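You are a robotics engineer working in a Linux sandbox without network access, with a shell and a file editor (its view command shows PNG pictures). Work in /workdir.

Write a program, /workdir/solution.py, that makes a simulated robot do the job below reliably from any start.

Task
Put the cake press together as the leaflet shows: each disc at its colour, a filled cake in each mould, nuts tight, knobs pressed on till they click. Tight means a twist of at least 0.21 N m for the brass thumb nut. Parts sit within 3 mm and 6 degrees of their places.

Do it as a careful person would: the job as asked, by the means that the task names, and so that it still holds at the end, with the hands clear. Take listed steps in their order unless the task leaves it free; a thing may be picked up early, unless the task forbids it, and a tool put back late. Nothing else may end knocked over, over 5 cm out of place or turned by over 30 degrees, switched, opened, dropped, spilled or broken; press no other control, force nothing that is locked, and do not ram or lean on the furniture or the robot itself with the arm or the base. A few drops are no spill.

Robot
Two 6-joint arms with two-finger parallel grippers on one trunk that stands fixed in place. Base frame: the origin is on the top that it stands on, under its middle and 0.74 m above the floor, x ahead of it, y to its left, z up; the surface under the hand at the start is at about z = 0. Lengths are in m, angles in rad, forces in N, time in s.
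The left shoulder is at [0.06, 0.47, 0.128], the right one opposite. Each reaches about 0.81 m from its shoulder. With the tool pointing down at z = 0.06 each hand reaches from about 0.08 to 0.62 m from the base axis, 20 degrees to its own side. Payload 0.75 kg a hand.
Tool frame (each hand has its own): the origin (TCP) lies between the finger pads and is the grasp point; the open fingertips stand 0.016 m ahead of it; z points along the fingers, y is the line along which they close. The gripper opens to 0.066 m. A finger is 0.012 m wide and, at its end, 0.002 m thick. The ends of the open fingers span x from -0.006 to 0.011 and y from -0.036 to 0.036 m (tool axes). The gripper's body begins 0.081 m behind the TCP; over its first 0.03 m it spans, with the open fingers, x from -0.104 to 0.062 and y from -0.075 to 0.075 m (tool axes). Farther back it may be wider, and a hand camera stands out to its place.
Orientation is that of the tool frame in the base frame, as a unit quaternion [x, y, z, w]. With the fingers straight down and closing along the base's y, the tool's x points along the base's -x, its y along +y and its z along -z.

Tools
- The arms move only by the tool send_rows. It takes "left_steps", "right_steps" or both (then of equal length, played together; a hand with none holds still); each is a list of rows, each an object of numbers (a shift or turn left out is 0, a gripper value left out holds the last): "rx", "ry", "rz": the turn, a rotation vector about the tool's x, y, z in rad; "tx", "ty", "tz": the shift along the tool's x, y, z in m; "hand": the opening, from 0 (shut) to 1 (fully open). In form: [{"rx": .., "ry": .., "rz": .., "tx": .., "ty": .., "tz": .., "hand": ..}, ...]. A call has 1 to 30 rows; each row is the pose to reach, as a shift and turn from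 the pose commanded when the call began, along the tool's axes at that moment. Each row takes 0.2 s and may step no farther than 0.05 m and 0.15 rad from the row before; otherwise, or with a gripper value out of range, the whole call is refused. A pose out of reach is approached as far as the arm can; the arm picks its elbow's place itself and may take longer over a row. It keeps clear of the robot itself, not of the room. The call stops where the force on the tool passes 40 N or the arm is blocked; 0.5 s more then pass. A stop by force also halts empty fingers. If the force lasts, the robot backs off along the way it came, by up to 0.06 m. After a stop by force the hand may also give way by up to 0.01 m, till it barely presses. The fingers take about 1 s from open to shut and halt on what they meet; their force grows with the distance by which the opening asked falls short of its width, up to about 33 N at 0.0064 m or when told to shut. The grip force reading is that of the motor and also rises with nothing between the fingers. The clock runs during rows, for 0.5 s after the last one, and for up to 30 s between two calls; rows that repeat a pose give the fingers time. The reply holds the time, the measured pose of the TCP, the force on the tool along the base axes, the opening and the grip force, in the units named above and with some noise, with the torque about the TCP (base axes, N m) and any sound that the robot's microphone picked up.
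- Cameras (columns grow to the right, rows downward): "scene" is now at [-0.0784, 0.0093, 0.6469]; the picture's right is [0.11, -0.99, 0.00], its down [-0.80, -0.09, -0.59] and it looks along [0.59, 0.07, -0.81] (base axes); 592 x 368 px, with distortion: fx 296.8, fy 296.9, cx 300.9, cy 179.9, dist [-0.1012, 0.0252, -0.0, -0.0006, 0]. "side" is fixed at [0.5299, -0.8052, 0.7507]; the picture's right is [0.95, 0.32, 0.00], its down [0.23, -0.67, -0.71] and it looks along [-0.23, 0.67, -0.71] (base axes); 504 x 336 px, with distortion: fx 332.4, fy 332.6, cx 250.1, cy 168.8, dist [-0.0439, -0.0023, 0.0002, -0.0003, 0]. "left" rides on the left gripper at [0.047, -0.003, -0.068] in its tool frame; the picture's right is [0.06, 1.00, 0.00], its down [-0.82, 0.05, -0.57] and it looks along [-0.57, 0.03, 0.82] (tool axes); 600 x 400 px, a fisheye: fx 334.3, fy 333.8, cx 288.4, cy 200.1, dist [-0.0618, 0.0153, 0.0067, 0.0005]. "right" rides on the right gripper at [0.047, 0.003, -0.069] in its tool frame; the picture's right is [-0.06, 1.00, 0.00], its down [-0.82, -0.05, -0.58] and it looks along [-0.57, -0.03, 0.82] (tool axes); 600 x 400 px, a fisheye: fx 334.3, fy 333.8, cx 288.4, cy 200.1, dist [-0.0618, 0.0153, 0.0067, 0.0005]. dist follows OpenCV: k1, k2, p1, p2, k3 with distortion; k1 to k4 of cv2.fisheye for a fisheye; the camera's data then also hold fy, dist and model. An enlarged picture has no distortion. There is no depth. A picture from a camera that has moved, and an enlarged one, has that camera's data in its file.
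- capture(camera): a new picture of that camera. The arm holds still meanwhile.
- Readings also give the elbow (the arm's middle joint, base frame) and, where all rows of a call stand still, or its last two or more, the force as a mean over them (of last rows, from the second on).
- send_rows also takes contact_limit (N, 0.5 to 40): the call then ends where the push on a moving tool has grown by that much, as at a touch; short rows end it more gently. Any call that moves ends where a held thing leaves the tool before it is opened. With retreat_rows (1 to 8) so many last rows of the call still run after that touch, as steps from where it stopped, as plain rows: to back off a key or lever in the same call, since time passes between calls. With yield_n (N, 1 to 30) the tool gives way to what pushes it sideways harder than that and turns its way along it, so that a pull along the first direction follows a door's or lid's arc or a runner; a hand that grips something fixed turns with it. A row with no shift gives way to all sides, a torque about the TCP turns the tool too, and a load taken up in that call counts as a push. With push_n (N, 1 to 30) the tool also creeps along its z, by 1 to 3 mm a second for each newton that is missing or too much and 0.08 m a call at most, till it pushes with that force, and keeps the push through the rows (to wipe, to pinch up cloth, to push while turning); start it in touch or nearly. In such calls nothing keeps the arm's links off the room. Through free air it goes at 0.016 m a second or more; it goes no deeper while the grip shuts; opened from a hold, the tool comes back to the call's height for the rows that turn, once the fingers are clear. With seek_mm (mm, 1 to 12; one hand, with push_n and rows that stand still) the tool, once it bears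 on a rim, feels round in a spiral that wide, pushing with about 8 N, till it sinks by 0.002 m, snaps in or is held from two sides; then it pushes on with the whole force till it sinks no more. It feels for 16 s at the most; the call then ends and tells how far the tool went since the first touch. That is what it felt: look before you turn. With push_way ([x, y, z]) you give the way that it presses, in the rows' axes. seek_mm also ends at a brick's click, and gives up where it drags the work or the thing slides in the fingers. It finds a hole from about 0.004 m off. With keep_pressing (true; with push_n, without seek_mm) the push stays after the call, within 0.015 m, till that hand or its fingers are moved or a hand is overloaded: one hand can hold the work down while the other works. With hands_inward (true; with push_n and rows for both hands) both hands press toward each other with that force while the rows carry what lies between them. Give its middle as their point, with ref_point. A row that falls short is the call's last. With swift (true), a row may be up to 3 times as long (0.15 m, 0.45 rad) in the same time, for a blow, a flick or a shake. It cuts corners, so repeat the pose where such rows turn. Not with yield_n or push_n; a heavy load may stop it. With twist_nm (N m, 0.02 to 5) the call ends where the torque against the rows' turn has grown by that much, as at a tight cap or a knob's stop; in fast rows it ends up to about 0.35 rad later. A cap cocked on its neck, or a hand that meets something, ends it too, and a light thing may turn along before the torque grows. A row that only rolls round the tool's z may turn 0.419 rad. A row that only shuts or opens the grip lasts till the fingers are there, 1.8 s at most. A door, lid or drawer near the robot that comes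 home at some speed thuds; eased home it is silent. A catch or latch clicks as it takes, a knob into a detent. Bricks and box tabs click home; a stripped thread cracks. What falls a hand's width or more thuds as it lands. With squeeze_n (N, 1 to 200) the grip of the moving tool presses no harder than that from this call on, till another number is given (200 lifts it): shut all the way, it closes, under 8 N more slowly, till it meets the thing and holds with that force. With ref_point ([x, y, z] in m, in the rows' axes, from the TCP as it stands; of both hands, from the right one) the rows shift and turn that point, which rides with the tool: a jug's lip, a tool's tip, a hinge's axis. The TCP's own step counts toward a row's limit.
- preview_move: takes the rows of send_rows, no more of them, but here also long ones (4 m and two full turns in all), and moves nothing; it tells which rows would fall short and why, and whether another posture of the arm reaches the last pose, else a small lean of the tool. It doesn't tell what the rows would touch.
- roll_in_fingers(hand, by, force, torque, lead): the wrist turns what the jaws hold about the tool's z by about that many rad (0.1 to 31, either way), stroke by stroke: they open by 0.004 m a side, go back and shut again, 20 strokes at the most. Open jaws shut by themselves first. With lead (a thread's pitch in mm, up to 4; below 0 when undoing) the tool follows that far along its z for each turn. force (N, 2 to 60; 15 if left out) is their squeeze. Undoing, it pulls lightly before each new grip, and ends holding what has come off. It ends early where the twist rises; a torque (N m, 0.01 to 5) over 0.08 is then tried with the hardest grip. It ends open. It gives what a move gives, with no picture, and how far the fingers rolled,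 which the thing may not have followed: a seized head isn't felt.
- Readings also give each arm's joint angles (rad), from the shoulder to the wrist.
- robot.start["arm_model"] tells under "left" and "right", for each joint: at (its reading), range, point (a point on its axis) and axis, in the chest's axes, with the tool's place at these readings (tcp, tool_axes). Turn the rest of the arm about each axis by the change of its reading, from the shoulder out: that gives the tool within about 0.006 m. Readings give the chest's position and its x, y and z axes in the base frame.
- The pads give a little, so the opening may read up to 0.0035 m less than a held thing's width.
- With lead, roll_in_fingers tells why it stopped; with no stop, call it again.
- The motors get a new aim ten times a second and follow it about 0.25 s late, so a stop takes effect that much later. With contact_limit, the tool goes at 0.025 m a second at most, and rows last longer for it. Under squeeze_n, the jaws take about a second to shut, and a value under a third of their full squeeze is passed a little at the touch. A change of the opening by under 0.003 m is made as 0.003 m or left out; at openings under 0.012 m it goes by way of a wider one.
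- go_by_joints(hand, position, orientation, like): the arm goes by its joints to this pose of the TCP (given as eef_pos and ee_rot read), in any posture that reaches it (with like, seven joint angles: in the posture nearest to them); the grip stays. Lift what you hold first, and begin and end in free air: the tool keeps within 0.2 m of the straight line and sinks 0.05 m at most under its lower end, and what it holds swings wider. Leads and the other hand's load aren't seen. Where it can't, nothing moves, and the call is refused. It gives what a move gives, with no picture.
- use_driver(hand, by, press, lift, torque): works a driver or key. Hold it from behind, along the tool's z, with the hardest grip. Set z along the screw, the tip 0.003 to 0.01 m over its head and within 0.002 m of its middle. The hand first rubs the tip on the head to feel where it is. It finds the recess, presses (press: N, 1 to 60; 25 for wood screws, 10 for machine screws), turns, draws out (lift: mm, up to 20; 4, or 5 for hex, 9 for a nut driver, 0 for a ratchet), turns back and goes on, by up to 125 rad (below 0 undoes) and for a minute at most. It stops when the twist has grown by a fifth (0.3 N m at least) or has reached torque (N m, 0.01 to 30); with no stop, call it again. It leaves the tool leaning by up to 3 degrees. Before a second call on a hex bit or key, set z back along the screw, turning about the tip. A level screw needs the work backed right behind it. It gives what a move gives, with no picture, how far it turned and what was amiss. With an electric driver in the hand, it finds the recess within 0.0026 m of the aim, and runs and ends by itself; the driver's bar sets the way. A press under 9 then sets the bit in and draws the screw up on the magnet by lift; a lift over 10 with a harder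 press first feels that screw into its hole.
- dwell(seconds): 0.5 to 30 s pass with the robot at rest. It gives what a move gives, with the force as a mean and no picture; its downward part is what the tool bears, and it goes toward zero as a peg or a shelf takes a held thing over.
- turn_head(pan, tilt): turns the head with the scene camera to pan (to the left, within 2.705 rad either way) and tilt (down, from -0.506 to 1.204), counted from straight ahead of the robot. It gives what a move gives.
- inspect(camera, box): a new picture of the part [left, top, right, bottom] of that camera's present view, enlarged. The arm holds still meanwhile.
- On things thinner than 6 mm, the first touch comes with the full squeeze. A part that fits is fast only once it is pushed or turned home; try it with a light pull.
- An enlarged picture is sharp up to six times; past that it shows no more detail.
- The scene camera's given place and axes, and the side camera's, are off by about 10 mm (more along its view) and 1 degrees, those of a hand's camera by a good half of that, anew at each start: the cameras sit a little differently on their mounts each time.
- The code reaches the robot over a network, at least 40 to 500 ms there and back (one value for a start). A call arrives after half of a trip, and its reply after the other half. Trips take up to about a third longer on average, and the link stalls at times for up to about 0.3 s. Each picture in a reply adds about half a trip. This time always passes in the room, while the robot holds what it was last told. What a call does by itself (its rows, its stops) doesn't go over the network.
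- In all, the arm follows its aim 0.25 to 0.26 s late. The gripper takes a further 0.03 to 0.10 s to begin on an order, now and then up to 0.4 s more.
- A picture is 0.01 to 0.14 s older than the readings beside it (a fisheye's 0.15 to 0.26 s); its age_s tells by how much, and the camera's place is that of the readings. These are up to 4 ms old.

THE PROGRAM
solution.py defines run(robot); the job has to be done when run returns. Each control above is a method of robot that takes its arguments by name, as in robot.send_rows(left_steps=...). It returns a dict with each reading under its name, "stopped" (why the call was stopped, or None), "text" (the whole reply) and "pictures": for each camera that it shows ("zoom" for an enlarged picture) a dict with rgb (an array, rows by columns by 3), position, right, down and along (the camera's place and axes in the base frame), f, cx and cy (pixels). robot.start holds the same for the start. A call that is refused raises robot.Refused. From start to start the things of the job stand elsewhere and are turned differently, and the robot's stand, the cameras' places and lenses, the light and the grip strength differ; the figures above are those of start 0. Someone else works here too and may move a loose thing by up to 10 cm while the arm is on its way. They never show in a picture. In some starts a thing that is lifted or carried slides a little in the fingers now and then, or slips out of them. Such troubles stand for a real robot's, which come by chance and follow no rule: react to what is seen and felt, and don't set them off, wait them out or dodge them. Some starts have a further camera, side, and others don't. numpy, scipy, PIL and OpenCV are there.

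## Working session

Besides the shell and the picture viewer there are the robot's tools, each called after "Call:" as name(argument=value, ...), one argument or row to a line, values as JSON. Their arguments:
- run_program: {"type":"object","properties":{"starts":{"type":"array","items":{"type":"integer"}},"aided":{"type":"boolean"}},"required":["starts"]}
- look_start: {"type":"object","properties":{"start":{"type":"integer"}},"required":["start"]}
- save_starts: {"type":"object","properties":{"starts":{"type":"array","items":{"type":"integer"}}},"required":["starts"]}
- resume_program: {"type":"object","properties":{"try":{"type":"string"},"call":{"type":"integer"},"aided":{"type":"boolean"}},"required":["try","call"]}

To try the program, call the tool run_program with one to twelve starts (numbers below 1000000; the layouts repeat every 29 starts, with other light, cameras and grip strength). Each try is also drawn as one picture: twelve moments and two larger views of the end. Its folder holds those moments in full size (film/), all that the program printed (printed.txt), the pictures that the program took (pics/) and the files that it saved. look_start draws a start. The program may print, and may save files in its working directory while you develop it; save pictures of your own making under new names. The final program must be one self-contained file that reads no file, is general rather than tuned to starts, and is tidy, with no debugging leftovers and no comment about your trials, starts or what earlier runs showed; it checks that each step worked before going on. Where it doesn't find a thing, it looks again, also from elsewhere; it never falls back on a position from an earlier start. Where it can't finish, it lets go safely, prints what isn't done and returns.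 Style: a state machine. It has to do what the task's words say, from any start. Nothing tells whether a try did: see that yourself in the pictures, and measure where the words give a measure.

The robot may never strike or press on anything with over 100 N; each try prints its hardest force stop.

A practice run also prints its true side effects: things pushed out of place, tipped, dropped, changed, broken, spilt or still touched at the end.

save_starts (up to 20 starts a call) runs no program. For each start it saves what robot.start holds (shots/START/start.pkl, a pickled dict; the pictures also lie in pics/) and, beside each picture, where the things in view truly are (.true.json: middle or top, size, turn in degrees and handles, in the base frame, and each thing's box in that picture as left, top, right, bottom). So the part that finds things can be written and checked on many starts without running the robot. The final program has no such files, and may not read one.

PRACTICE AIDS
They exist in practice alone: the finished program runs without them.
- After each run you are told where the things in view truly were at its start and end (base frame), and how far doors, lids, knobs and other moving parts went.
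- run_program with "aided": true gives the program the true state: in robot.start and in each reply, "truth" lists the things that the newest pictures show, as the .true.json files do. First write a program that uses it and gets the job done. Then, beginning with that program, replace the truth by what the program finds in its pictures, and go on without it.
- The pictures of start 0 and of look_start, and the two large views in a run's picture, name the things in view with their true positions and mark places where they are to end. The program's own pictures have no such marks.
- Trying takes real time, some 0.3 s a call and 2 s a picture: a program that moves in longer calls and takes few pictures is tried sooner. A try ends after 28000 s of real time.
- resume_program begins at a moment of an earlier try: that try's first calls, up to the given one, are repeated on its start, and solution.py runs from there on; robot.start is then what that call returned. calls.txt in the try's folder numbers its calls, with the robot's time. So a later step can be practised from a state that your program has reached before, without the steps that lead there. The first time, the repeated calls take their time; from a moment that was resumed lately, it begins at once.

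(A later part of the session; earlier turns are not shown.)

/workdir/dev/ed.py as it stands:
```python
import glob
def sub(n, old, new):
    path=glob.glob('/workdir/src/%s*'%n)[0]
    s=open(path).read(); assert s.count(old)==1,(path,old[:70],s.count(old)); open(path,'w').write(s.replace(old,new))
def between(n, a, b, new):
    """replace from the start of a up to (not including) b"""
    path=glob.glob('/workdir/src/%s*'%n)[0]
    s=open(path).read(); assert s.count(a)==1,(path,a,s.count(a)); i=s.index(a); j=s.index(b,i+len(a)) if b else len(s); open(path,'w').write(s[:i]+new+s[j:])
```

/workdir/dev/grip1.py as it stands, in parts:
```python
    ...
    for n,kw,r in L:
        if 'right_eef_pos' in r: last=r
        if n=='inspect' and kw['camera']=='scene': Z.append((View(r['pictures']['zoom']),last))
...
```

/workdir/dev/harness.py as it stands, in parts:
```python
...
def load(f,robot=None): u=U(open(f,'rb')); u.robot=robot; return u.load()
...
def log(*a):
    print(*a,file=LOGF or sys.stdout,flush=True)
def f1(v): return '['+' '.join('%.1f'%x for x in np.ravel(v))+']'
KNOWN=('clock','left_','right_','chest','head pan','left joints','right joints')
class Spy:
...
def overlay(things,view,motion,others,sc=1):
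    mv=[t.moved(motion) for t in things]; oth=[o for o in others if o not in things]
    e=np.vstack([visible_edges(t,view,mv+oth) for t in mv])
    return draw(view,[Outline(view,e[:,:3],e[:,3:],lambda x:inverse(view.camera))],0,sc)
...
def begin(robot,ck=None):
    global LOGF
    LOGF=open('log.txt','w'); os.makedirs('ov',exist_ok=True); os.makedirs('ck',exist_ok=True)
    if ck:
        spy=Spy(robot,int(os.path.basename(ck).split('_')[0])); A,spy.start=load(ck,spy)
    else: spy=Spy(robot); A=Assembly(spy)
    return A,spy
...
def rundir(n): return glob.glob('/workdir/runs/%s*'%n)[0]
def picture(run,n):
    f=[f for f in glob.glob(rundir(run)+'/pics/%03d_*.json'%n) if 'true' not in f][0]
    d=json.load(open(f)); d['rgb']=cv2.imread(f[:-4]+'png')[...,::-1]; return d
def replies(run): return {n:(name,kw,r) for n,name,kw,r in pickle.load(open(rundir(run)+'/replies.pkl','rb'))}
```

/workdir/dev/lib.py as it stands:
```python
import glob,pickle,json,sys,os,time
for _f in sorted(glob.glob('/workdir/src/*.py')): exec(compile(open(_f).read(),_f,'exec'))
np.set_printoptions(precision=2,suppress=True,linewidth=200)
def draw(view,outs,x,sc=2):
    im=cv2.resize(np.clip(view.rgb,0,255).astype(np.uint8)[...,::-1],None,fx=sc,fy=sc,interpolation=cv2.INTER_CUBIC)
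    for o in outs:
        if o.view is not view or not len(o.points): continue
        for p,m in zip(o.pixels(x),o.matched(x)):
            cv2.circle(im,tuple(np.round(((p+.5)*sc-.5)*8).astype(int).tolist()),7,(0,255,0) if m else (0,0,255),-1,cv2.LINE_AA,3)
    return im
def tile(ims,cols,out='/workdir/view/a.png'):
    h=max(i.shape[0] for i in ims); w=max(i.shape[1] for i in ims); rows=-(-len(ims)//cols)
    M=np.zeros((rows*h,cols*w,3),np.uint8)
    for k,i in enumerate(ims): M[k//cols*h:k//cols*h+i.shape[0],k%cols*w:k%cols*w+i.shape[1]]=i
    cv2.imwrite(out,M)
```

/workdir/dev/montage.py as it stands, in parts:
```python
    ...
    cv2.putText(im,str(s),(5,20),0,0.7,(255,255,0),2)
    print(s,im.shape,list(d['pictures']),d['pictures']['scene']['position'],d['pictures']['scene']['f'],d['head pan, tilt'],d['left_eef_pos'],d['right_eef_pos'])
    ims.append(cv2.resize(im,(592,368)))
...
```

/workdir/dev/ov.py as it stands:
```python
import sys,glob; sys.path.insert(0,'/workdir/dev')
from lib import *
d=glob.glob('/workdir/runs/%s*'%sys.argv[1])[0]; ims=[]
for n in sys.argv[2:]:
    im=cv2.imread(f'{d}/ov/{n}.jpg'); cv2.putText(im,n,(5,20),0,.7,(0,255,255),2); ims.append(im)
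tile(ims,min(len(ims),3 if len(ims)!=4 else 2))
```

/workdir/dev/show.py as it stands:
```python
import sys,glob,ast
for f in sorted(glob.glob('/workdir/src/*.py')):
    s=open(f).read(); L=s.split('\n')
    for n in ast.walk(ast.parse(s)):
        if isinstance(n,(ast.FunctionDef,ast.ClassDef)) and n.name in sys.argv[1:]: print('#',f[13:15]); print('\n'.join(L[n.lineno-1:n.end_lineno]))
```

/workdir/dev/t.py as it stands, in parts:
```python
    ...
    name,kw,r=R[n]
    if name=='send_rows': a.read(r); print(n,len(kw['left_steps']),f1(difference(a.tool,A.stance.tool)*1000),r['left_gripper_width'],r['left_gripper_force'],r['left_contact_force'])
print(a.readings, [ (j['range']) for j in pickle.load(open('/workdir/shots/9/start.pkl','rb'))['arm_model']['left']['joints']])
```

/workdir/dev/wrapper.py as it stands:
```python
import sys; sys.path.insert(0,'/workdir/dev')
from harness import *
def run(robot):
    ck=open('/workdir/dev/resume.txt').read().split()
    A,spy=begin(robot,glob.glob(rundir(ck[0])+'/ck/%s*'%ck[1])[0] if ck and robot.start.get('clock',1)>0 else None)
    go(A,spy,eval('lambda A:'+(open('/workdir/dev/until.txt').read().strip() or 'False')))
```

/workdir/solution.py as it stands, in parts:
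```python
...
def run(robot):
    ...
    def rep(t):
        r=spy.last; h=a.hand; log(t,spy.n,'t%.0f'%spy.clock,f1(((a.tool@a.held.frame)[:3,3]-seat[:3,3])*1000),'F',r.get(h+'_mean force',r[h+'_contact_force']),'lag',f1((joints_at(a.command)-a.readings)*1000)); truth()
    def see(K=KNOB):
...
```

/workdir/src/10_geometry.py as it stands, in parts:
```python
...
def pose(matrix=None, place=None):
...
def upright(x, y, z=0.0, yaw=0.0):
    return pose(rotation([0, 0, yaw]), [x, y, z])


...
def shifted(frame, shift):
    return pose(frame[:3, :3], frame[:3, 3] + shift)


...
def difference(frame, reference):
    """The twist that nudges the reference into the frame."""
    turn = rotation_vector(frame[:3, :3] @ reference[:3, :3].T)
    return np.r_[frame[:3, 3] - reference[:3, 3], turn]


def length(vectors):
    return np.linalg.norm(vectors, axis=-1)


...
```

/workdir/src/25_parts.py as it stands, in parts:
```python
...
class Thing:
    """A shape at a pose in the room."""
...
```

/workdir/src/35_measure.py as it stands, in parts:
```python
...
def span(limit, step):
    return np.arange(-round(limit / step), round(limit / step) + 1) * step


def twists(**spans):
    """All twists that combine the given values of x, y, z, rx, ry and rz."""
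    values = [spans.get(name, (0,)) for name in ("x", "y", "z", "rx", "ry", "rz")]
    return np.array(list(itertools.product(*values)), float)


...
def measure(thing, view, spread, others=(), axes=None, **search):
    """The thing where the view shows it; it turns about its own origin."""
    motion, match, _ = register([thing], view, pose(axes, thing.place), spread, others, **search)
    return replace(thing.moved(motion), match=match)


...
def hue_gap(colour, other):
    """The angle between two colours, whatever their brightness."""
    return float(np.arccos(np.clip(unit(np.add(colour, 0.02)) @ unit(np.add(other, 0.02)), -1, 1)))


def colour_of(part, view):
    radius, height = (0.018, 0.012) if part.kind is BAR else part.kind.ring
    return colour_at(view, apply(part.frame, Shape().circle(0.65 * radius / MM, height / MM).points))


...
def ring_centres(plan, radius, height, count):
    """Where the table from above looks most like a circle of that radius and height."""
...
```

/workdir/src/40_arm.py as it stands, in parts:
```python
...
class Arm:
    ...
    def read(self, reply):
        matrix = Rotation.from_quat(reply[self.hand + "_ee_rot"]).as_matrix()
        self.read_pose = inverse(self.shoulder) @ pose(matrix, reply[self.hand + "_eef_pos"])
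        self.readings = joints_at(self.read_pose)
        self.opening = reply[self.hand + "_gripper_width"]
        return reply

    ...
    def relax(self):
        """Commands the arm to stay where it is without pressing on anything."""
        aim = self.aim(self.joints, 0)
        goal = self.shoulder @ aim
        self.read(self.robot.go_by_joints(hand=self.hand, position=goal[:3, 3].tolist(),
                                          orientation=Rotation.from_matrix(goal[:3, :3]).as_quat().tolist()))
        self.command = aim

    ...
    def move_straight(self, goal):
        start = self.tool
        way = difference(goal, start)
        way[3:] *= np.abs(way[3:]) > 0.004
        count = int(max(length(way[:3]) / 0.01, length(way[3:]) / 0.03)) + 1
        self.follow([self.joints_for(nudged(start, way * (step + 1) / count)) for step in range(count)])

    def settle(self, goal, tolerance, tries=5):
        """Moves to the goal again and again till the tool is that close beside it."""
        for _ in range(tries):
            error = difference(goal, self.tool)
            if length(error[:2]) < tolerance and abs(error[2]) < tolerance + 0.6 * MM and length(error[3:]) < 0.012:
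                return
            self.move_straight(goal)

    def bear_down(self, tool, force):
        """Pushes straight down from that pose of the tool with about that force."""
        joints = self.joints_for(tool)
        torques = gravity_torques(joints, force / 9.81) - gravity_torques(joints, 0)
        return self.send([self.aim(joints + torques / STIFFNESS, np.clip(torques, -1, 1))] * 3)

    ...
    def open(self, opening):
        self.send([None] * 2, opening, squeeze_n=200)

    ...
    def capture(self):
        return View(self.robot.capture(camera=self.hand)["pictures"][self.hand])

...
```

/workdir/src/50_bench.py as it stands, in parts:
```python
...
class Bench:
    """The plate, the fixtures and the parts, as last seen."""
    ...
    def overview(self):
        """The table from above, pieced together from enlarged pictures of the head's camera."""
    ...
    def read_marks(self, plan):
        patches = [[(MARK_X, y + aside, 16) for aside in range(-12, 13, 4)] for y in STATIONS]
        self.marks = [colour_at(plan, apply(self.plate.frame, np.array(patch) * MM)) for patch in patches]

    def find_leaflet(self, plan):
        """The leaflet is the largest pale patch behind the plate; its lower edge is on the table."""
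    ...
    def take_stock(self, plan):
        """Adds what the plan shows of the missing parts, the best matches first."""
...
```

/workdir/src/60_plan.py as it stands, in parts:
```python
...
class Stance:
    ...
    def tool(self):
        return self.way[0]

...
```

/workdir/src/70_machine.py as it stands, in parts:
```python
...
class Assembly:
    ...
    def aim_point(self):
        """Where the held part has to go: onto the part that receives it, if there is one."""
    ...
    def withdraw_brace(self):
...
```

```bash
cd /workdir && cp dev/wrapper.py solution.py && echo "017 0539_CHOOSE" > dev/resume.txt && echo > dev/until.txt && cat > dev/rd.py <<'EOF'
import sys; sys.path.insert(0,'/workdir/dev')
from harness import *
run,a0,b0=sys.argv[1],int(sys.argv[2]),int(sys.argv[3]); R=replies(run)
cks=sorted(glob.glob(rundir(run)+'/ck/*'),key=os.path.getmtime); last=None
for n in range(a0,b0+1):
    if n not in R or 'left_eef_pos' not in R[n][2]: continue
    ck=[f for f in cks if int(os.path.basename(f)[:4])<n][-1]
    if ck!=last: A,_=load(ck); last=ck; print(os.path.basename(ck))
    name,kw,r=R[n]; h=kw.get('hand') or ('left' if 'left_steps' in kw else 'right'); a=[x for x in A.arms if x.hand==h][0]; a.read(r)
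    x=difference(a.tool@a.held.frame,A.transfer.goal)[:3] if a.held else difference(a.tool,(A.stance if a is A.arm or not A.transfer.brace else A.transfer.brace).tool)[:3]
    print(n,name[:4],len(kw.get(h+'_steps',[])),h[0],'t%.0f'%r['clock'],f1(x*1000),'w%.1f'%(r[h+'_gripper_width']*1000),'g%.0f'%r[h+'_gripper_force'],'F',f1(r.get(h+'_mean force',r[h+'_contact_force'])),'Mz',r[h+'_moment'][2],'roll %.2f'%a.readings[5])
EOF
```

```text
(no output)
```

Call:
resume_program(
  try="017_start9",
  call=539,
)

```text
start 9: the program ran to its end; ended at 1134 s after 97 calls; force stops 0; side effects: none; picture: runs/020_start9/film.png
truly, at the start (base frame, m): red pattern disc middle [0.437, 0.253, 0.007], turned -20.0 degrees; tall ring mould middle [0.288, 0.403, 0.025], turned 11.0 degrees; filled cake middle [0.237, -0.349, 0.017], turned -99.0 degrees; plunger middle [0.151, 0.045, 0.057], turned -93.0 degrees; yellow pattern disc middle [0.52, 0.303, 0.007], turned -67.0 degrees; tall ring mould middle [0.406, 0.337, 0.025], turned -92.0 degrees; filled cake middle [0.311, -0.362, 0.017], turned -29.0 degrees; plunger middle [0.445, -0.226, 0.057], turned -93.0 degrees; green pattern disc middle [0.322, 0.254, 0.007], turned -40.0 degrees; tall ring mould middle [0.416, 0.455, 0.025], turned -64.0 degrees; filled cake middle [0.385, -0.374, 0.017], turned 41.0 degrees; plunger middle [0.498, -0.307, 0.057], turned -77.0 degrees; guide bar middle [0.425, 0.011, 0.006], turned -78.0 degrees; black knob middle [0.167, 0.211, 0.014], turned -102.0 degrees; black knob middle [0.089, 0.25, 0.014], turned 114.0 degrees; black knob middle [0.168, 0.36, 0.014], turned -98.0 degrees
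truly, at the end (base frame, m): tall ring mould middle [0.3, -0.067, 0.041], turned -39.0 degrees; filled cake middle [0.3, 0.012, 0.043], turned -71.0 degrees; plunger middle [0.301, 0.097, 0.113], turned -73.0 degrees; tall ring mould middle [0.301, 0.096, 0.041], turned -131.0 degrees; plunger middle [0.3, -0.067, 0.113], turned -65.0 degrees; tall ring mould middle [0.301, 0.014, 0.041], turned -125.0 degrees; plunger middle [0.301, 0.015, 0.113], turned -39.0 degrees; guide bar middle [0.299, 0.016, 0.108], turned 90.0 degrees; black knob middle [0.301, 0.015, 0.173], turned -44.0 degrees; black knob middle [0.301, 0.097, 0.171], turned -166.0 degrees; black knob middle [0.168, 0.36, 0.014], turned -98.0 degrees; brass thumb nut middle [0.3, 0.153, 0.123], turned -105.0 degrees; brass thumb nut middle [0.155, -0.195, 0.009], turned 71.0 degrees; narrow steel tray middle [0.311, -0.362, 0.006], turned -99.0 degrees; leaflet middle [0.614, 0.021, 0.133], turned -91.0 degrees
Setback in CHOOSE: no knob can be taken
```

```bash
cd /workdir && cat runs/020*/log.txt | cut -c1-200 | head -70
```

```text
CHOOSE #539 t=0 cpu=0.2 knob 0 left final from [88.9 249.8 -0.0] lean 0 cost 0.2
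    ov1 find_part knob m=0.64 [-0.3 -0.3 -0.3 0.0 0.0 -0.0]
    ov2 find_part knob m=0.72 [0.4 -0.5 -0.2 0.0 0.0 -0.0]
  APPROACH #539 t=958 cpu=0.2 
  GRASP #545 t=965 cpu=0.0 w=30.6 part-goal [-208.9 152.7 -141.7]
    ov3 find_held knob m=0.70 [0.2 0.1 -0.4 0.1 6.7 0.0]
  CARRY #548 t=975 cpu=0.2 w=30.6 part-goal [-1.0 0.7 29.0]
    ov4 find_plate plate m=0.92 [0.1 -0.1 -0.1 0.0 0.0 0.7]
    ov5 find_held knob m=0.73 [-0.1 -0.0 0.0 0.2 -1.3 -0.0]
    ov6 find_plate plate m=0.88 [-0.4 -0.2 -0.1 0.0 0.1 -0.3]
    ov7 find_held knob m=0.73 [-0.1 0.0 0.1 0.1 -1.8 0.0]
  ALIGN #552 t=979 cpu=0.2 w=30.6 part-goal [0.4 0.1 16.1]
  LOWER #557 t=983 cpu=0.0 
    ov8 find_plate all m=0.75 [1.3 1.4 -0.0 -0.3 -0.0 1.1]
  BRACE_ROD #559 t=1013 cpu=0.3 
    #579 send_rows: heard: snap
  PRESS #573 t=1039 cpu=0.2 
  RELEASE #586 t=1043 cpu=0.0 
    ov9 find_plate plate m=0.91 [0.4 0.2 0.1 0.0 -0.0 -0.5]
    ov10 verify knob m=0.73 [-0.2 -0.6 0.8 0.0 0.0 0.0]
  VERIFY #588 t=1043 cpu=0.1 part-goal [0.6 -0.4 0.8] tilt 0.0
CHOOSE #589 t=1043 cpu=0.2 knob 1 left final from [166.3 210.6 -0.0] lean 0 cost 0.2
    ov11 find_part knob m=0.65 [0.3 -0.2 -0.3 -0.0 0.0 -0.0]
    ov12 find_part knob m=0.72 [-0.3 -0.1 -0.2 0.0 0.0 -0.0]
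  APPROACH #589 t=1054 cpu=0.2 
  GRASP #595 t=1060 cpu=0.0 w=31.0 part-goal [-133.1 194.2 -142.7]
    ov13 find_held knob m=0.71 [-0.1 0.0 0.1 0.2 4.3 0.0]
  CARRY #598 t=1068 cpu=0.2 w=31.0 part-goal [-0.0 0.4 25.6]
    ov14 find_plate plate m=0.85 [0.1 -0.2 -0.0 -0.0 0.1 0.3]
    ov15 find_held knob m=0.72 [-0.1 -0.0 0.0 0.5 -0.7 -0.0]
    ov16 find_plate plate m=0.85 [0.6 0.1 0.1 0.0 -0.0 -0.5]
    ov17 find_held knob m=0.73 [-0.1 -0.0 0.0 0.3 -0.7 0.0]
  ALIGN #601 t=1072 cpu=0.2 w=31.0 part-goal [-0.2 -0.0 16.5]
  LOWER #605 t=1074 cpu=0.0 
    ov18 find_plate all m=0.71 [0.4 -0.4 0.1 0.7 0.1 4.4]
  BRACE_ROD #606 t=1100 cpu=0.3 
  PRESS #617 t=1130 cpu=0.2 
  RELEASE #633 t=1134 cpu=0.0 
    ov19 find_plate plate m=0.83 [-0.8 0.5 -0.4 0.1 0.1 -0.0]
    ov20 verify knob m=0.71 [1.4 -0.1 1.9 -0.0 0.0 0.0]
  VERIFY #635 t=1134 cpu=0.1 part-goal [1.3 -0.7 1.9] tilt 0.0
!! Setback in CHOOSE: no knob can be taken
CHOOSE #636 t=1134 cpu=0.0 
  RECOVER #636 t=1134 cpu=0.0 
```

```bash
cd /workdir && python3 dev/rd.py 020 564 580; python3 dev/rd.py 020 610 629; python3 dev/ov.py 020 8 18
```

```text
0559_BRACE_ROD.pkl
564 send 21 r t1000 [-42.7 -0.5 14.7] w29.8 g0 F [-0.2 -4.0 -2.1] Mz 0.08 roll 2.26
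566 send 7 r t1003 [-14.8 1.6 14.7] w29.8 g0 F [0.2 4.1 -1.1] Mz 0.13 roll 2.27
567 send 7 r t1005 [2.2 1.6 0.3] w29.8 g0 F [0.5 4.9 -2.2] Mz 0.12 roll 2.31
568 send 3 r t1006 [2.5 0.9 0.0] w29.8 g0 F [1.1 -0.9 -1.1] Mz 0.22 roll 2.31
569 send 4 r t1007 [2.4 1.0 0.2] w29.8 g0 F [0.5 -0.5 -1.0] Mz 0.13 roll 2.31
570 send 4 r t1009 [1.6 0.7 0.4] w29.8 g0 F [0.6 -1.5 -1.8] Mz -0.06 roll 2.31
571 send 3 r t1010 [0.7 0.1 -2.7] w29.8 g0 F [-0.7 2.7 6.3] Mz -0.27 roll 2.32
572 send 3 r t1011 [0.5 0.2 -2.8] w29.8 g0 F [-2.2 -3.5 8.6] Mz -0.32 roll 2.32
573 send 4 r t1013 [0.8 0.8 -3.3] w10.6 g29 F [-1.2 -3.4 8.8] Mz 0.13 roll 2.31
0573_PRESS.pkl
574 send 3 l t1014 [0.8 0.5 1.8] w30.6 g29 F [0.2 -1.3 8.8] Mz 0.03 roll -0.96
575 send 3 l t1016 [0.6 0.5 1.9] w30.6 g29 F [1.4 -2.9 12.9] Mz 0.01 roll -0.96
576 send 3 l t1017 [0.6 0.6 1.7] w30.6 g29 F [0.9 -2.9 14.0] Mz 0.02 roll -0.96
577 send 3 l t1018 [0.5 0.7 1.6] w30.6 g29 F [-0.7 0.5 13.2] Mz 0.04 roll -0.96
578 send 3 l t1019 [0.4 0.8 1.4] w30.6 g29 F [0.4 -1.1 15.9] Mz -0.02 roll -0.96
579 send 3 l t1020 [0.3 0.5 0.2] w30.6 g29 F [2.1 -4.3 17.7] Mz 0.02 roll -0.96
580 go_b 0 l t1021 [0.3 0.3 0.2] w30.6 g29 F [7.4 -10.2 6.9] Mz 0.0 roll -0.96
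0606_BRACE_ROD.pkl
610 send 23 r t1087 [-41.8 -200.9 14.4] w29.6 g0 F [3.0 -6.3 0.6] Mz 0.23 roll 2.68
611 send 20 r t1091 [-43.8 -0.2 14.1] w29.6 g0 F [-0.2 4.5 -2.6] Mz 0.09 roll 2.36
613 send 8 r t1094 [-14.7 -0.4 14.9] w29.6 g0 F [0.2 7.4 -2.8] Mz -0.23 roll 2.36
614 send 7 r t1096 [0.5 -0.5 -0.8] w29.6 g0 F [0.5 0.9 -2.7] Mz -0.06 roll 2.40
615 send 3 r t1097 [-0.0 0.8 -3.6] w29.6 g0 F [-0.4 1.7 5.2] Mz -0.27 roll 2.40
616 send 3 r t1098 [-0.2 1.0 -3.7] w29.8 g1 F [0.3 0.8 8.4] Mz 0.12 roll 2.40
617 send 4 r t1100 [0.4 0.4 -4.1] w10.6 g29 F [0.6 -0.7 8.7] Mz 0.21 roll 2.40
0617_PRESS.pkl
618 send 3 l t1101 [-0.2 0.1 1.8] w31.0 g29 F [-4.8 8.2 5.1] Mz 0.01 roll -0.88
619 send 3 l t1102 [-0.2 0.3 1.7] w31.0 g29 F [-6.7 11.5 5.6] Mz 0.02 roll -0.88
620 send 3 l t1104 [-0.2 0.2 1.5] w31.0 g29 F [-8.2 14.2 6.6] Mz 0.01 roll -0.88
621 send 3 l t1105 [-0.1 0.2 1.5] w31.0 g30 F [-4.5 7.3 11.6] Mz -0.02 roll -0.88
622 send 3 l t1106 [-0.3 0.1 1.3] w31.0 g29 F [-3.6 5.7 12.6] Mz 0.05 roll -0.88
623 send 3 l t1107 [-0.4 0.2 1.1] w31.0 g29 F [-4.8 7.7 14.3] Mz 0.0 roll -0.88
624 send 3 l t1108 [-0.6 0.1 -1.7] w31.0 g29 F [4.8 -11.1 24.6] Mz 0.0 roll -0.88
625 send 3 l t1110 [-1.6 0.2 -2.7] w31.0 g28 F [5.0 -9.6 23.9] Mz -0.02 roll -0.88
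626 send 3 l t1111 [-2.0 0.2 -4.3] w31.0 g29 F [-0.4 -1.4 19.8] Mz 0.1 roll -0.88
627 go_b 0 l t1112 [-2.0 0.2 -4.1] w31.0 g29 F [-0.1 -0.5 0.5] Mz 0.0 roll -0.88
628 go_b 0 r t1112 [-0.4 0.5 -4.4] w10.3 g29 F [-0.8 6.6 -1.8] Mz -0.18 roll 2.39
629 send 2 r t1114 [-0.4 0.6 -4.2] w30.0 g0 F [-0.6 2.4 -2.5] Mz -0.21 roll 2.39
```

View /workdir/view/a.png

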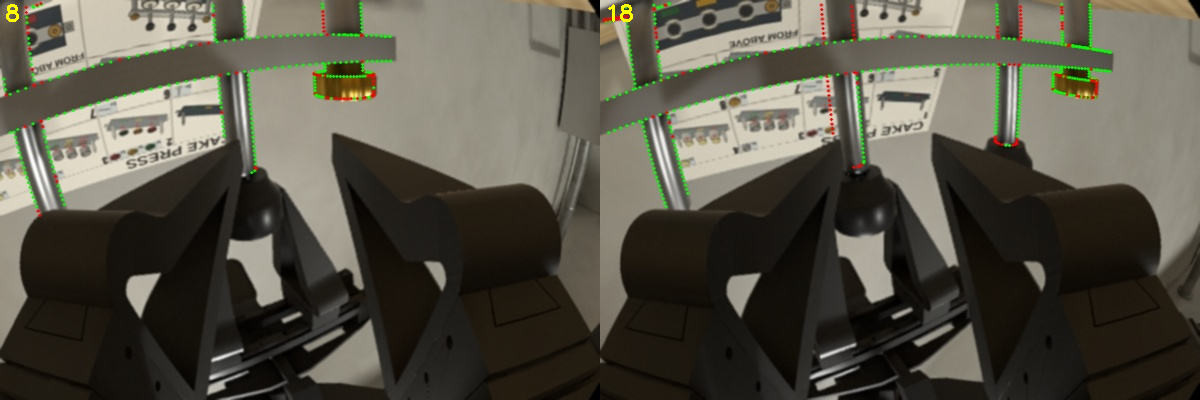

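```bash
cd /workdir
python3 - <<'EOF'
import sys; sys.path.insert(0,'/workdir/dev')
from harness import *
R=replies('020')
for n in list(range(574,580))+list(range(617,628)):
    name,kw,r=R[n]
    rows=kw.get('left_steps')
    print(n,f1(np.array([rows[-1][k] for k in ROW_KEYS])*1000) if rows else '',r['left_eef_pos'][2],r['left_joint angles'][1::2],'R',r['right_eef_pos'],r['right_contact_force'],r['right_gripper_width'])
EOF
```

```text
574 [0.0 1.2 13.9 -32.2 17.0 -0.0] 0.1847 [0.302, 1.309, 1.543] R [0.2743, 0.1138, 0.1319] [-0.9, -1.2, 8.3] 0.0106
575 [0.2 0.3 2.3 -5.0 3.5 0.0] 0.1848 [0.302, 1.311, 1.541] R [0.2742, 0.1139, 0.1317] [-0.7, -1.7, 7.7] 0.0106
576 [0.2 0.3 2.3 -5.0 3.5 0.0] 0.1846 [0.302, 1.311, 1.543] R [0.2742, 0.1139, 0.1316] [0.3, -2.0, 8.5] 0.0106
577 [0.2 0.3 2.3 -5.0 3.5 0.0] 0.1845 [0.302, 1.311, 1.543] R [0.2741, 0.114, 0.1315] [-1.4, -0.8, 8.2] 0.0106
578 [0.2 0.3 2.3 -5.0 3.5 0.0] 0.1843 [0.302, 1.311, 1.543] R [0.2739, 0.1139, 0.1314] [-1.2, -2.2, 8.6] 0.0106
579 [0.2 0.3 2.3 -5.0 3.5 0.0] 0.1831 [0.304, 1.312, 1.541] R [0.2738, 0.114, 0.1314] [-2.2, -1.6, 8.0] 0.0106
617  0.1856 [0.602, 0.822, 1.723] R [0.2763, 0.0344, 0.1311] [0.0, -1.5, 8.7] 0.0106
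618 [0.5 -0.2 18.5 -32.5 26.7 0.1] 0.1846 [0.604, 0.822, 1.724] R [0.2759, 0.0345, 0.1309] [0.0, -1.4, 9.7] 0.0106
619 [0.1 0.1 2.8 -5.1 4.2 0.0] 0.1845 [0.607, 0.819, 1.728] R [0.2759, 0.0345, 0.1309] [0.7, -1.3, 8.8] 0.0106
620 [0.1 0.1 2.8 -5.1 4.2 0.0] 0.1844 [0.607, 0.817, 1.73] R [0.2758, 0.0345, 0.1308] [0.3, 0.1, 9.4] 0.0104
621 [0.1 0.1 2.8 -5.1 4.2 0.0] 0.1843 [0.607, 0.817, 1.73] R [0.2758, 0.0346, 0.1307] [1.2, -1.6, 8.8] 0.0104
622 [0.1 0.1 2.8 -5.1 4.2 0.0] 0.1842 [0.607, 0.817, 1.73] R [0.2758, 0.0346, 0.1307] [1.0, -0.9, 8.9] 0.0104
623 [0.1 0.1 2.8 -5.1 4.2 0.0] 0.184 [0.609, 0.817, 1.731] R [0.2758, 0.0346, 0.1307] [0.2, -1.0, 9.1] 0.0104
624 [0.1 0.1 2.8 -5.1 4.2 0.0] 0.1812 [0.609, 0.826, 1.724] R [0.2758, 0.0346, 0.1307] [1.5, -0.9, 8.8] 0.0104
625 [0.1 0.1 2.8 -5.1 4.2 0.0] 0.1802 [0.609, 0.829, 1.724] R [0.2757, 0.0347, 0.1307] [0.4, -0.1, 9.1] 0.0103
626 [0.1 0.1 2.8 -5.1 4.2 0.0] 0.1786 [0.609, 0.834, 1.721] R [0.2757, 0.0348, 0.1307] [1.1, -1.2, 7.9] 0.0103
627  0.1788 [0.609, 0.834, 1.721] R [0.2757, 0.0348, 0.1307] [0.6, -3.5, 10.1] 0.0103
```

```bash
cd /workdir && cat > solution.py <<'EOF'
import sys; sys.path.insert(0,'/workdir/dev')
from harness import *
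def run(robot):
    A,spy=begin(robot,glob.glob(rundir('020')+'/ck/0617_PRESS*')[0]); spy.n=626; a=A.arm; start=a.tool; a.command=None; seat=A.aim_point(); a.read(robot.start); b=A.brace.arm
    def truth():
        out={}
        for cam in ('right',):
            for t in spy.capture(camera=cam).get('truth') or []:
                if abs(t['centre'][1]-seat[1,3])<.01 and abs(t['centre'][0]-seat[0,3])<.01: out[t['name'].split()[-1]]=(t['centre'],t['foot_top_z'],t['tilt'])
        return ' '.join('%s %s'%(k,' '.join(map(str,v))) for k,v in sorted(out.items()) if k in('plunger','knob'))
    def rep(t):
        r=spy.last; h=a.hand; log(t,spy.n,f1(difference(a.tool,start)*1000),'F',r.get(h+'_mean force',r[h+'_contact_force']),truth())
    log(truth()); a.relax(); a.open(.045); rep('open')
    top=shifted(start,.017*UP)@pose(place=(-.0013,0,0))
    a.move_straight(shifted(top,.008*UP)); a.open(.013); a.settle(shifted(top,.003*UP),.0006); rep('above')
    a.move_straight(shifted(top,-.002*UP)); rep('touch'); start=a.tool
    for f in range(4,31,2):
        a.bear_down(start,f); rep('F%d'%f)
        if a.tool[2,3]<start[2,3]-.006: break
    a.relax(); rep('relax'); a.move_straight(shifted(top,.02*UP)); A.withdraw_brace()
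EOF
```

```text
(no output)
```

Call:
resume_program(
  try="020_start9",
  call=626,
  aided=true,
)

```text
start 9: the program ran to its end; ended at 1166 s after 51 calls; force stops 3, the hardest at 40 N; side effects: none; picture: runs/021_start9/film.png
truly, at the start (base frame, m): red pattern disc middle [0.437, 0.253, 0.007], turned -20.0 degrees; tall ring mould middle [0.288, 0.403, 0.025], turned 11.0 degrees; filled cake middle [0.237, -0.349, 0.017], turned -99.0 degrees; plunger middle [0.151, 0.045, 0.057], turned -93.0 degrees; yellow pattern disc middle [0.52, 0.303, 0.007], turned -67.0 degrees; tall ring mould middle [0.406, 0.337, 0.025], turned -92.0 degrees; filled cake middle [0.311, -0.362, 0.017], turned -29.0 degrees; plunger middle [0.445, -0.226, 0.057], turned -93.0 degrees; green pattern disc middle [0.322, 0.254, 0.007], turned -40.0 degrees; tall ring mould middle [0.416, 0.455, 0.025], turned -64.0 degrees; filled cake middle [0.385, -0.374, 0.017], turned 41.0 degrees; plunger middle [0.498, -0.307, 0.057], turned -77.0 degrees; guide bar middle [0.425, 0.011, 0.006], turned -78.0 degrees; black knob middle [0.167, 0.211, 0.014], turned -102.0 degrees; black knob middle [0.089, 0.25, 0.014], turned 114.0 degrees; black knob middle [0.168, 0.36, 0.014], turned -98.0 degrees
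truly, at the end (base frame, m): tall ring mould middle [0.3, -0.067, 0.041], turned -39.0 degrees; plunger middle [0.301, 0.097, 0.113], turned -73.0 degrees; tall ring mould middle [0.301, 0.096, 0.041], turned -131.0 degrees; plunger middle [0.3, -0.067, 0.113], turned -65.0 degrees; tall ring mould middle [0.299, 0.014, 0.041], turned -125.0 degrees; plunger middle [0.299, 0.015, 0.113], turned -40.0 degrees; guide bar middle [0.299, 0.016, 0.108], turned 90.0 degrees; black knob middle [0.299, 0.015, 0.171], turned -43.0 degrees; black knob middle [0.301, 0.097, 0.171], turned -166.0 degrees; black knob middle [0.168, 0.36, 0.014], turned -98.0 degrees; brass thumb nut middle [0.3, 0.153, 0.123], turned -105.0 degrees; brass thumb nut middle [0.155, -0.195, 0.009], turned 71.0 degrees; narrow steel tray middle [0.311, -0.362, 0.006], turned -99.0 degrees; leaflet middle [0.614, 0.021, 0.133], turned -91.0 degrees
```

```bash
cd /workdir && cat runs/021*/log.txt | cut -c1-200 | head -70
```

```text
knob [0.298, 0.015, 0.171] [0.157, 0.185] 1 plunger [0.3, 0.015, 0.111] [0.053, 0.169] 1
open 629 [-1.8 1.0 -5.4 8.7 7.2 -1.9] F [0.13, 0.57, -1.84] knob [0.299, 0.015, 0.171] [0.157, 0.185] 1 plunger [0.3, 0.015, 0.111] [0.054, 0.169] 1
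above 634 [1.4 -0.5 19.2 2.0 -0.2 -2.1] F [9.6, -16.6, 7.6] knob [0.299, 0.015, 0.171] [0.157, 0.185] 1 plunger [0.3, 0.015, 0.111] [0.054, 0.169] 1
touch 636 [1.0 0.2 17.2 -2.3 -3.8 -2.1] F [12.3, -20.3, 12.8] knob [0.299, 0.015, 0.171] [0.157, 0.185] 1 plunger [0.3, 0.015, 0.111] [0.054, 0.169] 1
F4 638 [-0.3 -0.0 -0.1 -0.0 0.0 0.0] F [-1.72, 4.33, 5.02] knob [0.298, 0.015, 0.171] [0.157, 0.185] 1 plunger [0.3, 0.015, 0.111] [0.054, 0.169] 1
F6 640 [-0.3 0.2 -0.2 -0.0 0.0 0.0] F [1.31, -0.67, 11.12] knob [0.298, 0.015, 0.171] [0.157, 0.185] 1 plunger [0.3, 0.015, 0.111] [0.054, 0.169] 1
F8 642 [-0.5 0.2 -0.6 -0.0 0.0 0.0] F [9.17, -16.87, 23.89] knob [0.298, 0.015, 0.171] [0.157, 0.184] 1 plunger [0.3, 0.015, 0.111] [0.053, 0.169] 2
F10 644 [-0.9 0.2 -0.6 0.2 2.0 0.0] F [-4.91, 9.19, 8.79] knob [0.298, 0.015, 0.171] [0.157, 0.185] 1 plunger [0.3, 0.015, 0.111] [0.053, 0.169] 2
F12 646 [-0.8 0.4 -1.2 0.2 2.0 0.0] F [8.04, -15.36, 25.16] knob [0.297, 0.015, 0.17] [0.156, 0.184] 0 plunger [0.3, 0.015, 0.111] [0.053, 0.169] 2
F14 648 [-1.3 0.5 -1.8 0.4 4.0 0.0] F [5.0, -10.11, 23.07] knob [0.297, 0.015, 0.169] [0.156, 0.183] 0 plunger [0.299, 0.015, 0.11] [0.052, 0.169] 3
F16 650 [-1.4 0.4 -1.9 4.4 3.6 -2.0] F [-6.31, 11.75, 10.61] knob [0.297, 0.015, 0.169] [0.156, 0.183] 0 plunger [0.299, 0.015, 0.11] [0.052, 0.169] 3
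    #652 send_rows: heard: snap
F18 652 [-1.2 0.0 -3.3 2.4 3.8 -2.0] F [6.03, -11.92, 25.53] knob [0.297, 0.015, 0.168] [0.154, 0.182] 1 plunger [0.299, 0.015, 0.109] [0.051, 0.167] 2
F20 654 [-1.4 0.3 -3.4 2.6 5.8 -1.9] F [-4.67, 7.17, 14.52] knob [0.297, 0.015, 0.168] [0.154, 0.182] 2 plunger [0.299, 0.015, 0.109] [0.051, 0.167] 2
    #656 send_rows: stops so far: 1, the hardest at 40 N / stopped in row 3 (left hand): the force on the tool passed its limit at 40 N (the readings are from after the stop); the commanded pose is no
F22 656 [-1.3 0.0 -3.9 2.6 5.8 0.0] F [7.47, -15.39, 32.22] knob [0.297, 0.015, 0.167] [0.153, 0.181] 1 plunger [0.298, 0.015, 0.109] [0.051, 0.166] 1
    #658 go_by_joints: stops so far: 1, the hardest at 40 N
    #659 send_rows: stops so far: 2, the hardest at 40 N / stopped in row 3 (left hand): the force on the tool passed its limit at 40 N (the readings are from after the stop); the commanded pose is no
F24 659 [-0.9 0.1 -3.9 0.4 4.0 0.0] F [7.99, -13.44, 27.95] knob [0.298, 0.015, 0.167] [0.154, 0.181] 1 plunger [0.298, 0.015, 0.109] [0.051, 0.166] 1
    #661 go_by_joints: stops so far: 2, the hardest at 40 N
    #662 send_rows: stops so far: 3, the hardest at 40 N / stopped in row 3 (left hand): the force on the tool passed its limit at 40 N (the readings are from after the stop); the commanded pose is no
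F26 662 [-0.9 0.4 -4.0 -1.8 2.2 2.0] F [11.85, -21.75, 29.49] knob [0.298, 0.015, 0.167] [0.153, 0.181] 1 plunger [0.298, 0.015, 0.109] [0.051, 0.166] 1
    #664 go_by_joints: stops so far: 3, the hardest at 40 N
    #665 send_rows: stops so far: 3, the hardest at 40 N
F28 665 [-0.6 0.2 -4.1 4.5 5.6 2.0] F [-10.05, 17.94, 15.59] knob [0.298, 0.015, 0.167] [0.153, 0.181] 0 plunger [0.298, 0.015, 0.108] [0.051, 0.166] 0
    #667 send_rows: stops so far: 3, the hardest at 40 N
F30 667 [-0.6 0.4 -4.1 6.5 5.4 2.0] F [-6.6, 10.81, 22.8] knob [0.298, 0.015, 0.167] [0.153, 0.181] 0 plunger [0.298, 0.015, 0.108] [0.051, 0.166] 0
    #669 go_by_joints: stops so far: 3, the hardest at 40 N
relax 669 [-0.6 0.3 -4.0 6.5 5.4 2.0] F [2.8, -5.1, 4.2] knob [0.298, 0.015, 0.167] [0.154, 0.181] 0 plunger [0.298, 0.015, 0.109] [0.051, 0.166] 1
    #671 send_rows: stops so far: 3, the hardest at 40 N
    #672 go_by_joints: stops so far: 3, the hardest at 40 N
    #673 send_rows: stops so far: 3, the hardest at 40 N
    #674 send_rows: stops so far: 3, the hardest at 40 N
    #675 go_by_joints: stops so far: 3, the hardest at 40 N
    #676 send_rows: stops so far: 3, the hardest at 40 N
    #677 send_rows: stops so far: 3, the hardest at 40 N
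```

```bash
cd /workdir
sed -i "s/^KNOWN=('clock',/KNOWN=('stops so far','clock',/" dev/harness.py
cat >> dev/harness.py <<'EOF'
class Replay:
    """Feeds the zoom pictures of a run, from call n on."""
    def __init__(s,run,n=0):
        s.run=run; s.ns=sorted(int(os.path.basename(f).split('_')[0]) for f in glob.glob(rundir(run)+'/pics/*zoom*.png')); s.ns=[k for k in s.ns if k>n]
        s.start={'pictures':{'scene':dict(json.load(open('/workdir/start0/pics/000_scene.json')),rgb=np.zeros((368,592,3)))}}
    def inspect(s,**kw): return {'pictures':{'zoom':picture(s.run,s.ns.pop(0))}}
def showplan(plan,things,out='/workdir/view/a.png',sc=1):
    im=overlay(things,plan,np.eye(4),[]); cv2.imwrite(out,cv2.resize(im,None,fx=sc,fy=sc,interpolation=cv2.INTER_AREA))
EOF
ls runs/010*/pics | head -20 | tr '\n' ' '; cd dev; python3 - <<'EOF'
from harness import *
b=Bench(Replay('010')); plan=b.overview(); b.read_marks(plan); b.find_leaflet(plan); t=time.time(); b.take_stock(plan); print(time.time()-t,[(p.kind.name,round(p.match,2)) for p in b.loose])
showplan(plan,b.loose+[b.plate])
EOF
```

```text
000_left.json 000_left.png 000_right.json 000_right.png 000_scene.json 000_scene.png 000_side.json 000_side.png 004_zoom.json 004_zoom.png 005_zoom.json 005_zoom.png 006_zoom.json 006_zoom.png 007_zoom.json 007_zoom.png 008_zoom.json 008_zoom.png 009_zoom.json 009_zoom.png 4.678972005844116 [('bar', np.float64(0.99)), ('nut', np.float64(0.94)), ('nut', np.float64(0.89)), ('mould', np.float64(0.87)), ('plunger', np.float64(0.86)), ('mould', np.float64(0.86)), ('plunger', np.float64(0.82)), ('disc', np.float64(0.81)), ('disc', np.float64(0.8)), ('knob', np.float64(0.8)), ('mould', np.float64(0.79)), ('plunger', np.float64(0.78)), ('knob', np.float64(0.77)), ('disc', np.float64(0.76)), ('cake',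 np.float64(0.74)), ('cake', np.float64(0.73)), ('cake', np.float64(0.71))]
```

View /workdir/view/a.png

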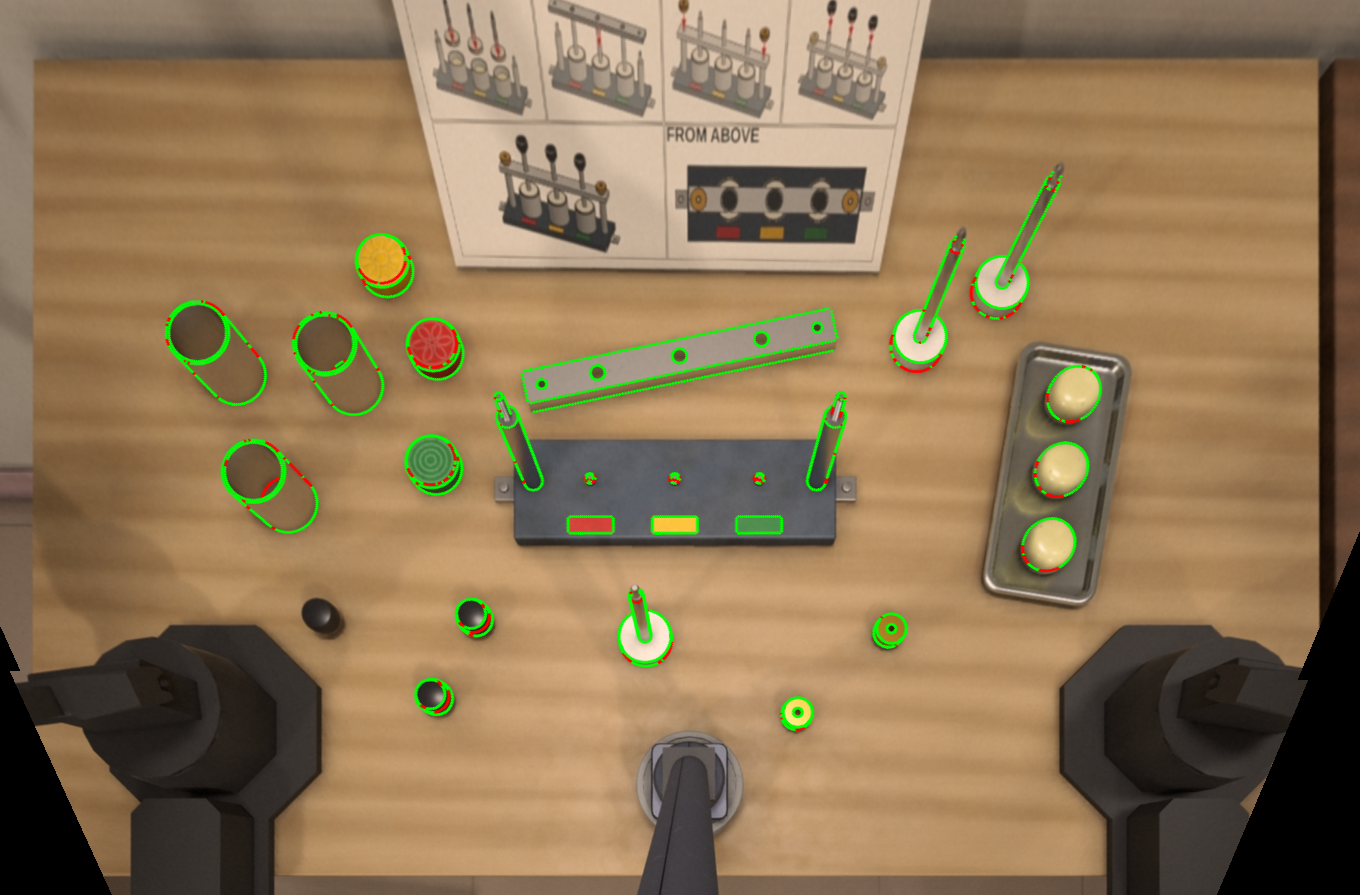

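```bash
cd /workdir/dev; python3 - <<'EOF'
from harness import *
b=Bench(Replay('010')); plan=b.overview()
for k,c in enumerate(ring_centres(plan,*KNOB.ring,2000)):
    if length(c[:2]-(.168,.36))<.015:
        p=Thing(KNOB.shape,upright(*c[:2]),KNOB); col=colour_of(p,plan)
        q=measure(p,plan,(.01,.01,0,0,0,0),b.fixtures,trials=twists(x=span(0.008, 0.002), y=span(0.008, 0.002)))
        print(k,f1(c*1000),col,hue_gap(col,(1,.95,.88)),f1(q.place*1000),q.match,colour_of(q,plan),hue_gap(colour_of(q,plan),(1,.95,.88)))
EOF
```

```text
6 [159.7 351.6 18.0] [0.26 0.21 0.14] 0.17414174645075967 [167.3 359.7 -0.0] 0.7692307692307693 [0.19 0.17 0.15] 0.04638059722463443
7 [167.5 360.4 18.0] [0.19 0.17 0.15] 0.034170797719423225 [159.1 350.4 -0.0] 0.4807692307692308 [0.28 0.21 0.14] 0.20092044055463218
```

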